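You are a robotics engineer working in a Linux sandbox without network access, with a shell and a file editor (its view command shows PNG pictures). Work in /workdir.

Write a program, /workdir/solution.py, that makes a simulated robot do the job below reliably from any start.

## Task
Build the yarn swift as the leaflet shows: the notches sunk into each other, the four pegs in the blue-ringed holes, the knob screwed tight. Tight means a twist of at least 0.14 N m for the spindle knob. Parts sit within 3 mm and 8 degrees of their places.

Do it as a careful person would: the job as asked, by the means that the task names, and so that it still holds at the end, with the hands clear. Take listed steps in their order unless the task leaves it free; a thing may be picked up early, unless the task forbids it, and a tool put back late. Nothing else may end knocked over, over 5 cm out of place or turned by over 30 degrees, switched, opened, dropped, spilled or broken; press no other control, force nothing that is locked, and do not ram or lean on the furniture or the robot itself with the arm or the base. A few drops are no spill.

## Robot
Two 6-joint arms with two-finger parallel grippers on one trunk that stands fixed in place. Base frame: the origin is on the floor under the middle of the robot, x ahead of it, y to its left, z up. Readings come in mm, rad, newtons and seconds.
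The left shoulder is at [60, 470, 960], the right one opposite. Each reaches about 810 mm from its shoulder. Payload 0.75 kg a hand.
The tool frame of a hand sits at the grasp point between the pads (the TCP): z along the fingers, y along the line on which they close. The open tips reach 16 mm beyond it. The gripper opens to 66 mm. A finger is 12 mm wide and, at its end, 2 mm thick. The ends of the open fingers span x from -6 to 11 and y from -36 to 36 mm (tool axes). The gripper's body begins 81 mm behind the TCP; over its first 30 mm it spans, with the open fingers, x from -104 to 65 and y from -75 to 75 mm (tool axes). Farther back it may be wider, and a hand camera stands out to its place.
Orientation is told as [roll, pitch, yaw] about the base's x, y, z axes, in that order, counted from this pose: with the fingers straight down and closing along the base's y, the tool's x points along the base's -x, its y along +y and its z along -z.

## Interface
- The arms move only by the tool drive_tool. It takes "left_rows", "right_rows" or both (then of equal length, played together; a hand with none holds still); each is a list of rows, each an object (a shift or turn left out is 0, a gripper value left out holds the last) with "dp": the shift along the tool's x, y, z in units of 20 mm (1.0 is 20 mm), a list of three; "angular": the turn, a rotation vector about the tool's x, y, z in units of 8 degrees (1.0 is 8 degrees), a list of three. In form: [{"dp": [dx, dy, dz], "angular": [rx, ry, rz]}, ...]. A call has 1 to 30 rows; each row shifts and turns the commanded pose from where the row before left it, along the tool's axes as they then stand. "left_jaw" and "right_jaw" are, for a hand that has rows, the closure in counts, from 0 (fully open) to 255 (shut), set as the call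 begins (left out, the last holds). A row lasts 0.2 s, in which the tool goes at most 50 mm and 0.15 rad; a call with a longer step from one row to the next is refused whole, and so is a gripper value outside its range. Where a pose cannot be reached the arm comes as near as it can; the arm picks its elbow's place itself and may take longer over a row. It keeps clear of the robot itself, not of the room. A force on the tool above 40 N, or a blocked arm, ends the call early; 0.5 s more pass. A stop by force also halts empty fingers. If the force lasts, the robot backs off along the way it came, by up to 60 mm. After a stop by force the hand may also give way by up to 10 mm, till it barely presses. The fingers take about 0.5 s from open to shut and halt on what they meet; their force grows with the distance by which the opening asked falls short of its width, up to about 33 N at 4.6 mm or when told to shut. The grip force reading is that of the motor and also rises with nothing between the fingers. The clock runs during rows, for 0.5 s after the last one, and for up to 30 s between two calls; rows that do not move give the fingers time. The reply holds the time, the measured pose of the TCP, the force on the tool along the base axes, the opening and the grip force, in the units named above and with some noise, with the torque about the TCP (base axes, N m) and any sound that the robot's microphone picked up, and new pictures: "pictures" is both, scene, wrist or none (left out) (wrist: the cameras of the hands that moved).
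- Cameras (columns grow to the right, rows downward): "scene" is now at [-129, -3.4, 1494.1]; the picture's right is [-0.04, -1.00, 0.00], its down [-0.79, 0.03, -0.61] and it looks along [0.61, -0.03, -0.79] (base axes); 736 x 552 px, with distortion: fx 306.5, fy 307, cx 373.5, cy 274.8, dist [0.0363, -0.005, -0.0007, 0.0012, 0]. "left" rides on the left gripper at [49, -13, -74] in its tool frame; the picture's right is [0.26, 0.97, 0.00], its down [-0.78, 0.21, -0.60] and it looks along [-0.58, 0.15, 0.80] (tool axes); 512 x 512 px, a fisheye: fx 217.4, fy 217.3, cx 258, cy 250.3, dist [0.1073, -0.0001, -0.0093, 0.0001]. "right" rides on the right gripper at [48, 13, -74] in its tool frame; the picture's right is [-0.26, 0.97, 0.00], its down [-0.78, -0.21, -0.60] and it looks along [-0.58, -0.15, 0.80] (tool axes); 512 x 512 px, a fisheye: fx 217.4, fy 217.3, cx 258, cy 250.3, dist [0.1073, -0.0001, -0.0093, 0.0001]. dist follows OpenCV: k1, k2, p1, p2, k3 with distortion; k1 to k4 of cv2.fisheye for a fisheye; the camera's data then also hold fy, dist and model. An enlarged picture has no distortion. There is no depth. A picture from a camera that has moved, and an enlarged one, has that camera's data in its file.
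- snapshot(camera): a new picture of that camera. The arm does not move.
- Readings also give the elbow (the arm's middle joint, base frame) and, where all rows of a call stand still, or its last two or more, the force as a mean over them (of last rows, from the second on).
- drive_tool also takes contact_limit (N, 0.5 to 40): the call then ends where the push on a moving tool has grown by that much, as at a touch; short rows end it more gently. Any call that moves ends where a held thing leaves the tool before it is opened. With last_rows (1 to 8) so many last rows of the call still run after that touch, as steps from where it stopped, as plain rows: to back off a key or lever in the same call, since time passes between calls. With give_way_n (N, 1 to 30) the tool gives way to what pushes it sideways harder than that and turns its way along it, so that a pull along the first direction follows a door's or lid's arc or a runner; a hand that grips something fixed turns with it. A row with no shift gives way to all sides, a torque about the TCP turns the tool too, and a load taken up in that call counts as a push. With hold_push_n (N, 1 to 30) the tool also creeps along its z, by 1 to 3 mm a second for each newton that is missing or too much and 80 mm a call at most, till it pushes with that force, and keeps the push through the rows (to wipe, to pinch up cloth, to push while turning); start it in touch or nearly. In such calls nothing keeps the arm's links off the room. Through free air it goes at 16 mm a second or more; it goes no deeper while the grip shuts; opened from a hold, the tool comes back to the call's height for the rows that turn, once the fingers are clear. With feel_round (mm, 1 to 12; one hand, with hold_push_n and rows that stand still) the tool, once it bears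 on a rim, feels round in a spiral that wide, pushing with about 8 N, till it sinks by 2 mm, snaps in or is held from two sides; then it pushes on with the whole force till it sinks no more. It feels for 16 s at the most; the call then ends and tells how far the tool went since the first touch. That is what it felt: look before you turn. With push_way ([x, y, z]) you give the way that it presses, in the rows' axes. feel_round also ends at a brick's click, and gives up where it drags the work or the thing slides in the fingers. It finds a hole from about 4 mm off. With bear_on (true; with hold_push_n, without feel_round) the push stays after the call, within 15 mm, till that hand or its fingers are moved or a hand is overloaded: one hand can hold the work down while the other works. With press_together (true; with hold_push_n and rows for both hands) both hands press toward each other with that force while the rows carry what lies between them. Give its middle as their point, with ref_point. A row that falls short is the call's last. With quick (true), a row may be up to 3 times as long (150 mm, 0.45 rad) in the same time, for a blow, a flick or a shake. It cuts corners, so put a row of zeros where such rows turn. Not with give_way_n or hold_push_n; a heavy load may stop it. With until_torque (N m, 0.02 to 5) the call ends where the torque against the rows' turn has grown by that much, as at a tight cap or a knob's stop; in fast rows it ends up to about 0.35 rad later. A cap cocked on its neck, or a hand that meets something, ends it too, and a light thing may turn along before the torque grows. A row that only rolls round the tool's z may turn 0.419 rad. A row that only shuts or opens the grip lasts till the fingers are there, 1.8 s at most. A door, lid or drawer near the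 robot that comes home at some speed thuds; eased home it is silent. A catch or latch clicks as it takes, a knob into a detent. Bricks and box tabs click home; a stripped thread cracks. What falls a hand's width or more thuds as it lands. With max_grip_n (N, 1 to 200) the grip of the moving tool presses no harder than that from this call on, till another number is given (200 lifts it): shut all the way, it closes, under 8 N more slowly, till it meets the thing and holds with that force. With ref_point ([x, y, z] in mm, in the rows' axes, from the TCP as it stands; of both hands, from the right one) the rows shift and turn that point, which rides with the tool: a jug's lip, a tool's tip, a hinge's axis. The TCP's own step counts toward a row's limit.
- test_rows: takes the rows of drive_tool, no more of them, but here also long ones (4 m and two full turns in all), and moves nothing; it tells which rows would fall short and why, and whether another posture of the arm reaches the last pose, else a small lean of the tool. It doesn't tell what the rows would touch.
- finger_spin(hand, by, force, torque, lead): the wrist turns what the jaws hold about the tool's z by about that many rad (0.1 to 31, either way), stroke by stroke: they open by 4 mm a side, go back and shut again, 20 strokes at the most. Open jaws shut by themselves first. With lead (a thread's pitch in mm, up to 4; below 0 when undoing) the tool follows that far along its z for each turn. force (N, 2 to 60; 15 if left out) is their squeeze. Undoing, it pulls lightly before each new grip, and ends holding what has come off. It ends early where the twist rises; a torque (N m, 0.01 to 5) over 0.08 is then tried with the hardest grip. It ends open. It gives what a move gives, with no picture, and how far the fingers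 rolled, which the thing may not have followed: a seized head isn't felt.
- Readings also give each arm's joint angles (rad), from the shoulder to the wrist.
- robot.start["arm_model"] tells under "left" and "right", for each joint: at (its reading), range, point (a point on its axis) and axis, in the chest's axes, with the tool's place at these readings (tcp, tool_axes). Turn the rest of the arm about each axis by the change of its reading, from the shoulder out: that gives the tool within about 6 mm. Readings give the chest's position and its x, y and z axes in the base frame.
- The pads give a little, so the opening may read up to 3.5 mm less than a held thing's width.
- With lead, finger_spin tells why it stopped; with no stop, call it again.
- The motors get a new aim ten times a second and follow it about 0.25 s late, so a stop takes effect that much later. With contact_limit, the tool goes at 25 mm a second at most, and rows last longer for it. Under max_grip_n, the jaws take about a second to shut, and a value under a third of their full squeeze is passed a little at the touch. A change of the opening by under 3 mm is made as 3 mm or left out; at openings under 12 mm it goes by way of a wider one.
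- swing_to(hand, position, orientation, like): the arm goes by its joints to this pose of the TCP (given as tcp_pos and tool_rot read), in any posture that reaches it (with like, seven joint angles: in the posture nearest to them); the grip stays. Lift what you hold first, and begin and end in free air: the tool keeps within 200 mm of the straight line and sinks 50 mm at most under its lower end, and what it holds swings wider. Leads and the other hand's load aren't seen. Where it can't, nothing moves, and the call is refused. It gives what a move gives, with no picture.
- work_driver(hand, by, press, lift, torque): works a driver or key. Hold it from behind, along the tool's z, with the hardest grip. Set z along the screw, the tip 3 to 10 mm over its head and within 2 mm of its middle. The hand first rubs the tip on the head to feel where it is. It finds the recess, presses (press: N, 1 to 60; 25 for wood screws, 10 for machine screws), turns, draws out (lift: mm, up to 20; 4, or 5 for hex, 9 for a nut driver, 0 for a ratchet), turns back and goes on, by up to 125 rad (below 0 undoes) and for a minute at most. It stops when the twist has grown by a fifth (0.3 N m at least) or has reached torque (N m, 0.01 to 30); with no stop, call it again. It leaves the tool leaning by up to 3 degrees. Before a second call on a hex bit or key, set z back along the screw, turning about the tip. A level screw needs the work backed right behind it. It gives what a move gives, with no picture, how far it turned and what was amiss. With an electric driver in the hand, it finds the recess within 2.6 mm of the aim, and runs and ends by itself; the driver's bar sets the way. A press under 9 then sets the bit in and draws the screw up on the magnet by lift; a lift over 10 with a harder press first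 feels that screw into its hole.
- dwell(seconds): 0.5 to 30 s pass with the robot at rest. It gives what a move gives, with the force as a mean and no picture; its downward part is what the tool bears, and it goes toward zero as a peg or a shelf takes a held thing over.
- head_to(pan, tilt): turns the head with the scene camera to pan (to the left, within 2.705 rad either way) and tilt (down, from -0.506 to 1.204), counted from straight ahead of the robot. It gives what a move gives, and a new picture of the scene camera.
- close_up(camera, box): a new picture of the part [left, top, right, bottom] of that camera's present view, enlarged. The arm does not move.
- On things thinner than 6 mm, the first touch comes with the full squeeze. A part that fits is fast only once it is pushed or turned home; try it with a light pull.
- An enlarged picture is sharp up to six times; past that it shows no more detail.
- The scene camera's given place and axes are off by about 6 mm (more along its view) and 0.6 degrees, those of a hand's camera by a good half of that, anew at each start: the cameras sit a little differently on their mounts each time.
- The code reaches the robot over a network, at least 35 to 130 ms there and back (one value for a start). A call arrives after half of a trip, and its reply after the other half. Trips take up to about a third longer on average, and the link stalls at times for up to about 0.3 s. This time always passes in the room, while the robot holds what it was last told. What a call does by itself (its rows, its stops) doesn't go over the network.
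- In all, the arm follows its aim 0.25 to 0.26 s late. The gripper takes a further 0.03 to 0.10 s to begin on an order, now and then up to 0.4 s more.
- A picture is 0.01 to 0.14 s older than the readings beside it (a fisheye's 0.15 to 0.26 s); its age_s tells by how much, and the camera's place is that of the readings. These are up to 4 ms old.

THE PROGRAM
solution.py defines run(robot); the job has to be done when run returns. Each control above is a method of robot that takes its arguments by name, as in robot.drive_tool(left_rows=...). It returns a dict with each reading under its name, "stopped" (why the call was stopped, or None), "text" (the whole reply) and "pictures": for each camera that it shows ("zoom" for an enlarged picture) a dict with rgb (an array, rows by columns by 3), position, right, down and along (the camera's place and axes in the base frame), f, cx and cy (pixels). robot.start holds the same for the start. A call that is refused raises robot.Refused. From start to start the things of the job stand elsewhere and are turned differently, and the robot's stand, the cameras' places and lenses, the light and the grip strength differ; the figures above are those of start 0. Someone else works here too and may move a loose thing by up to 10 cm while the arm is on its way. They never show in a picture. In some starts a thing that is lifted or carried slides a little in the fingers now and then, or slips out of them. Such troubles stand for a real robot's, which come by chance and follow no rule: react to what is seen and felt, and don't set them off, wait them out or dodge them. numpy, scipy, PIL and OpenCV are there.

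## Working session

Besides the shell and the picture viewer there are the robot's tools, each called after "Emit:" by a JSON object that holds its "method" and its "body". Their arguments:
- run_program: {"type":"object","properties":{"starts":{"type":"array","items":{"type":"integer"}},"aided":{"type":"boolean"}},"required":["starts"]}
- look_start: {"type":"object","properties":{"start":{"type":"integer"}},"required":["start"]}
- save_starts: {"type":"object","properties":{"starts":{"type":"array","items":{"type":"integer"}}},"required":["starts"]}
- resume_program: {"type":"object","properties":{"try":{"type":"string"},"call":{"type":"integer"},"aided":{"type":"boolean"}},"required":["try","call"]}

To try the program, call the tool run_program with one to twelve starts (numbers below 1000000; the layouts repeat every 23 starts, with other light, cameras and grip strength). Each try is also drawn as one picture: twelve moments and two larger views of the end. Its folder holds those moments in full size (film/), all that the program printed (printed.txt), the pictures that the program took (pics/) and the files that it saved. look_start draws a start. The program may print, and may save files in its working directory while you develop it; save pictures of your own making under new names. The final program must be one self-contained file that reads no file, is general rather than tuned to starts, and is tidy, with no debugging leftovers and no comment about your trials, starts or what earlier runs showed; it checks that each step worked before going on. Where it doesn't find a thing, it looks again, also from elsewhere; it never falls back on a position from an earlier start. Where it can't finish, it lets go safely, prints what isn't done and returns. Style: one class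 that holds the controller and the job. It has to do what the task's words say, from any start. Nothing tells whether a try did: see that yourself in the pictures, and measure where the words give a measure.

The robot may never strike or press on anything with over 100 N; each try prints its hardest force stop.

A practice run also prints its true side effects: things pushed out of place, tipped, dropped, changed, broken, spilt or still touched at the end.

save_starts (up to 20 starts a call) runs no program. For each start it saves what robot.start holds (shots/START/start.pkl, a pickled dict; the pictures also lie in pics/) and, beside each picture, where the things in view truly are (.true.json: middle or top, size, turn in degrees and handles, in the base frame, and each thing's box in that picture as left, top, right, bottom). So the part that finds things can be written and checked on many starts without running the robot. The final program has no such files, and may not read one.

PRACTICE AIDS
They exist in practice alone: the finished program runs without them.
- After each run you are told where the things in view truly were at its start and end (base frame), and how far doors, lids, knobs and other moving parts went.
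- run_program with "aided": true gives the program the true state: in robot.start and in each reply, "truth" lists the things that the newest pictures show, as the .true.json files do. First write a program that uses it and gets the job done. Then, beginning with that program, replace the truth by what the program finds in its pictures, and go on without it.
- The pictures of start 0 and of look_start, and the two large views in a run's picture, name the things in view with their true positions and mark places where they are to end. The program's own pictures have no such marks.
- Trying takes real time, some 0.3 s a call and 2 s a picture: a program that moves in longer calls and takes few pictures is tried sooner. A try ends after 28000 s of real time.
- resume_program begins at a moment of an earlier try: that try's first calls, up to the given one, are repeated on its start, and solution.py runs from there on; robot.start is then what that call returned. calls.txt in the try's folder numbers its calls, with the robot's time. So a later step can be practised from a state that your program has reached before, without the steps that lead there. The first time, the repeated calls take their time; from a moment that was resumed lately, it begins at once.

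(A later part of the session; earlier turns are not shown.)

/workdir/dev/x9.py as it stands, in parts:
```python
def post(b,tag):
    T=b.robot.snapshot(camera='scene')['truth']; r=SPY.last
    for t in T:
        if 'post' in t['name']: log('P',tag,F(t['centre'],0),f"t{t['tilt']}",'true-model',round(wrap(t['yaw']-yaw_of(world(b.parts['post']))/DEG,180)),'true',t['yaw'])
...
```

```bash
cd /workdir && cmp solution.py dev/final_0830.py && cmp solution.py runs/093_start2024/solution.py && echo same-file && cat > /tmp/ends.py <<'EOF'
import numpy as np
# start: long foot x y yaw | short foot x y yaw | lower x y yaw | upper x y yaw | 4 pegs x y | post x y yaw | knob x y
T='''2001 435 -53 -33 402 -32 -122 402 -32 13 402 -32 -76 295 -57 509 -6 376 75 427 -139 555 -131 -33 402 -32
2002 362 -60 -93 364 -21 177 364 -20 -45 364 -20 44 441 -98 287 57 442 57 284 -96 355 -202 87 364 -20
2003 375 -66 -81 368 -27 -171 369 -26 145 369 -26 55 459 -89 279 36 432 64 307 -116 398 -206 -81 368 -27
2004 348 -30 -93 350 10 177 349 10 130 349 9 40 278 93 419 -74 265 -61 433 81 341 -172 -92 349 10
2005 380 -38 -124 403 -5 146 403 -4 -78 402 -4 -168 424 -112 379 102 296 -27 510 19 300 -156 56 403 -5
2006 339 -14 -115 355 22 155 356 23 110 356 23 -161 393 -82 318 127 253 -12 460 59 279 -143 64 356 22
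2007 406 -60 -31 372 -40 -120 372 -40 -165 373 -39 -75 477 -14 265 -67 345 66 400 -144 529 -132 -30 372 -39
2008 405 -32 -16 366 -22 -105 367 -21 -150 367 -21 -60 461 32 271 -76 423 -116 312 74 542 -70 -17 366 -22
2009 348 -42 -110 361 -5 -20 361 -4 115 361 -4 25 314 95 405 -105 263 -49 461 42 300 -176 -110 361 -5
2010 341 -43 -112 356 -6 -22 356 -5 -67 356 -5 -157 398 -107 313 95 256 -48 457 38 287 -175 67 356 -6
2011 401 -80 -65 384 -43 -154 385 -43 162 385 -43 72 280 -9 490 -77 351 -148 418 61 461 -208 111 384 -43
2012 420 -30 -15 381 -19 -105 382 -19 -149 381 -19 122 476 38 287 -75 440 -112 323 75 556 -67 -15 381 -19
2013 415 -37 -36 382 -14 -125 383 -14 12 383 -15 102 491 9 274 -37 359 92 406 -123 530 -121 -36 383 -14
2014 375 -60 -79 367 -22 11 367 -21 147 368 -21 -123 458 -82 276 38 309 -114 427 71 402 -200 100 367 -21
2015 368 -50 -96 371 -11 174 372 -10 -54 372 -10 38 308 79 437 -98 459 58 286 -78 354 -192 85 372 -10
2016 362 -45 -96 365 -5 174 366 -5 128 366 -4 39 434 -91 297 81 450 66 281 -74 347 -186 -95 365 -5
2017 373 -70 -92 374 -30 -2 375 -29 132 375 -29 -138 301 51 448 -111 456 45 294 -102 368 -212 87 375 -30
2018 365 -46 -114 380 -9 -24 381 -9 -67 381 -8 -157 338 92 423 -111 482 33 278 -51 308 -175 -113 381 -9
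2019 423 -54 -30 388 -34 60 389 -34 14 389 -34 -75 494 -9 281 -60 417 -140 360 72 547 -124 -31 389 -34
2020 414 -51 -39 382 -27 -128 383 -26 -176 383 -26 -85 393 -134 493 -17 273 -34 372 83 524 -141 -39 383 -26
2021 435 -46 -27 399 -28 -117 399 -27 -162 400 -27 -71 503 7 296 -62 434 -132 365 77 561 -110 -27 399 -28
2022 352 12 107 363 -26 -162 363 -26 -27 363 -25 -117 266 25 461 -77 313 -123 413 73 311 148 108 363 -26
2023 356 -47 -104 365 -8 166 365 -8 122 365 -8 33 423 -103 307 85 457 50 272 -68 323 -184 76 366 -8
2024 432 -55 -31 398 -34 -121 398 -34 16 398 -34 -73 294 -64 503 -5 367 71 430 -139 554 -129 -31 398 -34'''
u=lambda a:np.array([np.cos(np.radians(a)),np.sin(np.radians(a))]); w=lambda a:abs((a+90)%180-90); N=np.linalg.norm
for l in T.split('\n'):
    v=np.array(l.split(),float); f,s,lo,up=v[1:13].reshape(4,3); pegs=v[13:21].reshape(4,2); post=v[21:24]; k=v[24:26]
    holes=[a[:2]+g*110*u(a[2]) for a in(lo,up) for g in(1,-1)]
    print(int(v[0]),'stack %.1f'%max(N(p[:2]-k) for p in(s,lo,up)),'pegs %.1f'%max(min(N(p-h) for p in pegs) for h in holes),
          'post %.1f'%N(post[:2]-f[:2]-142.5*u(f[2])),'deg %.0f'%max(w(s[2]-f[2]-90),w(lo[2]-f[2]-45),w(up[2]-f[2]+45),w(post[2]-f[2])))
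EOF
python /tmp/ends.py; grep -hv 'swift is built' runs/09[23]_start2*/printed.txt
```

```text
same-file
2001 stack 0.0 pegs 1.6 post 0.6 deg 2
2002 stack 1.0 pegs 1.3 post 0.5 deg 3
2003 stack 1.4 pegs 1.1 post 1.0 deg 1
2004 stack 1.0 pegs 1.3 post 0.5 deg 2
2005 stack 1.4 pegs 2.0 post 0.3 deg 1
2006 stack 1.0 pegs 1.7 post 0.3 deg 1
2007 stack 1.0 pegs 2.8 post 1.6 deg 1
2008 stack 1.4 pegs 2.4 post 1.3 deg 1
2009 stack 1.0 pegs 2.8 post 0.7 deg 0
2010 stack 1.0 pegs 1.3 post 0.6 deg 1
2011 stack 1.0 pegs 1.2 post 1.2 deg 4
2012 stack 1.0 pegs 1.0 post 1.6 deg 2
2013 stack 1.0 pegs 1.4 post 0.4 deg 3
2014 stack 1.0 pegs 1.7 post 0.2 deg 1
2015 stack 1.4 pegs 1.0 post 0.9 deg 3
2016 stack 1.4 pegs 1.7 post 0.7 deg 1
2017 stack 1.0 pegs 1.8 post 0.4 deg 1
2018 stack 1.0 pegs 2.0 post 1.5 deg 2
2019 stack 1.0 pegs 2.4 post 1.4 deg 1
2020 stack 1.4 pegs 1.6 post 0.8 deg 2
2021 stack 1.4 pegs 2.1 post 1.2 deg 1
2022 stack 1.0 pegs 1.5 post 0.7 deg 1
2023 stack 1.0 pegs 1.9 post 1.9 deg 2
2024 stack 0.0 pegs 1.8 post 0.6 deg 3
peg 4: the peg 4 does not sit in its place
long foot: the washer is not where it was
peg 1: the peg 1 does not sit in its place
lower arm: the lower arm has slipped out of the fingers
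upper arm: the upper arm has slipped out of the fingers
short foot: the short foot is not where it was
lower arm: the lower arm has slipped out of the fingers
knob: the knob is not where it was
```

View /workdir/runs/093_start2013/film.png

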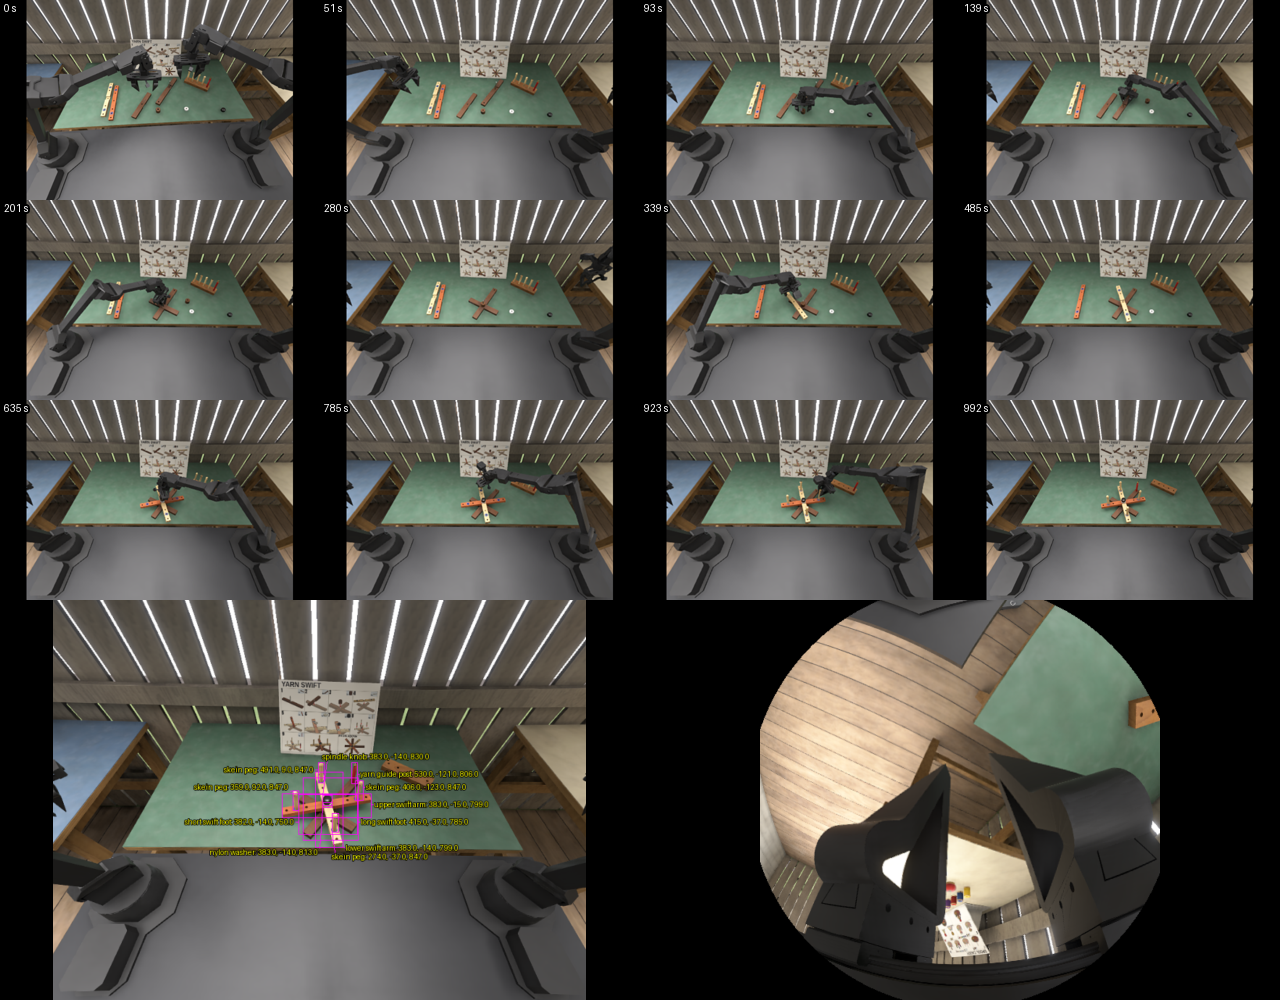

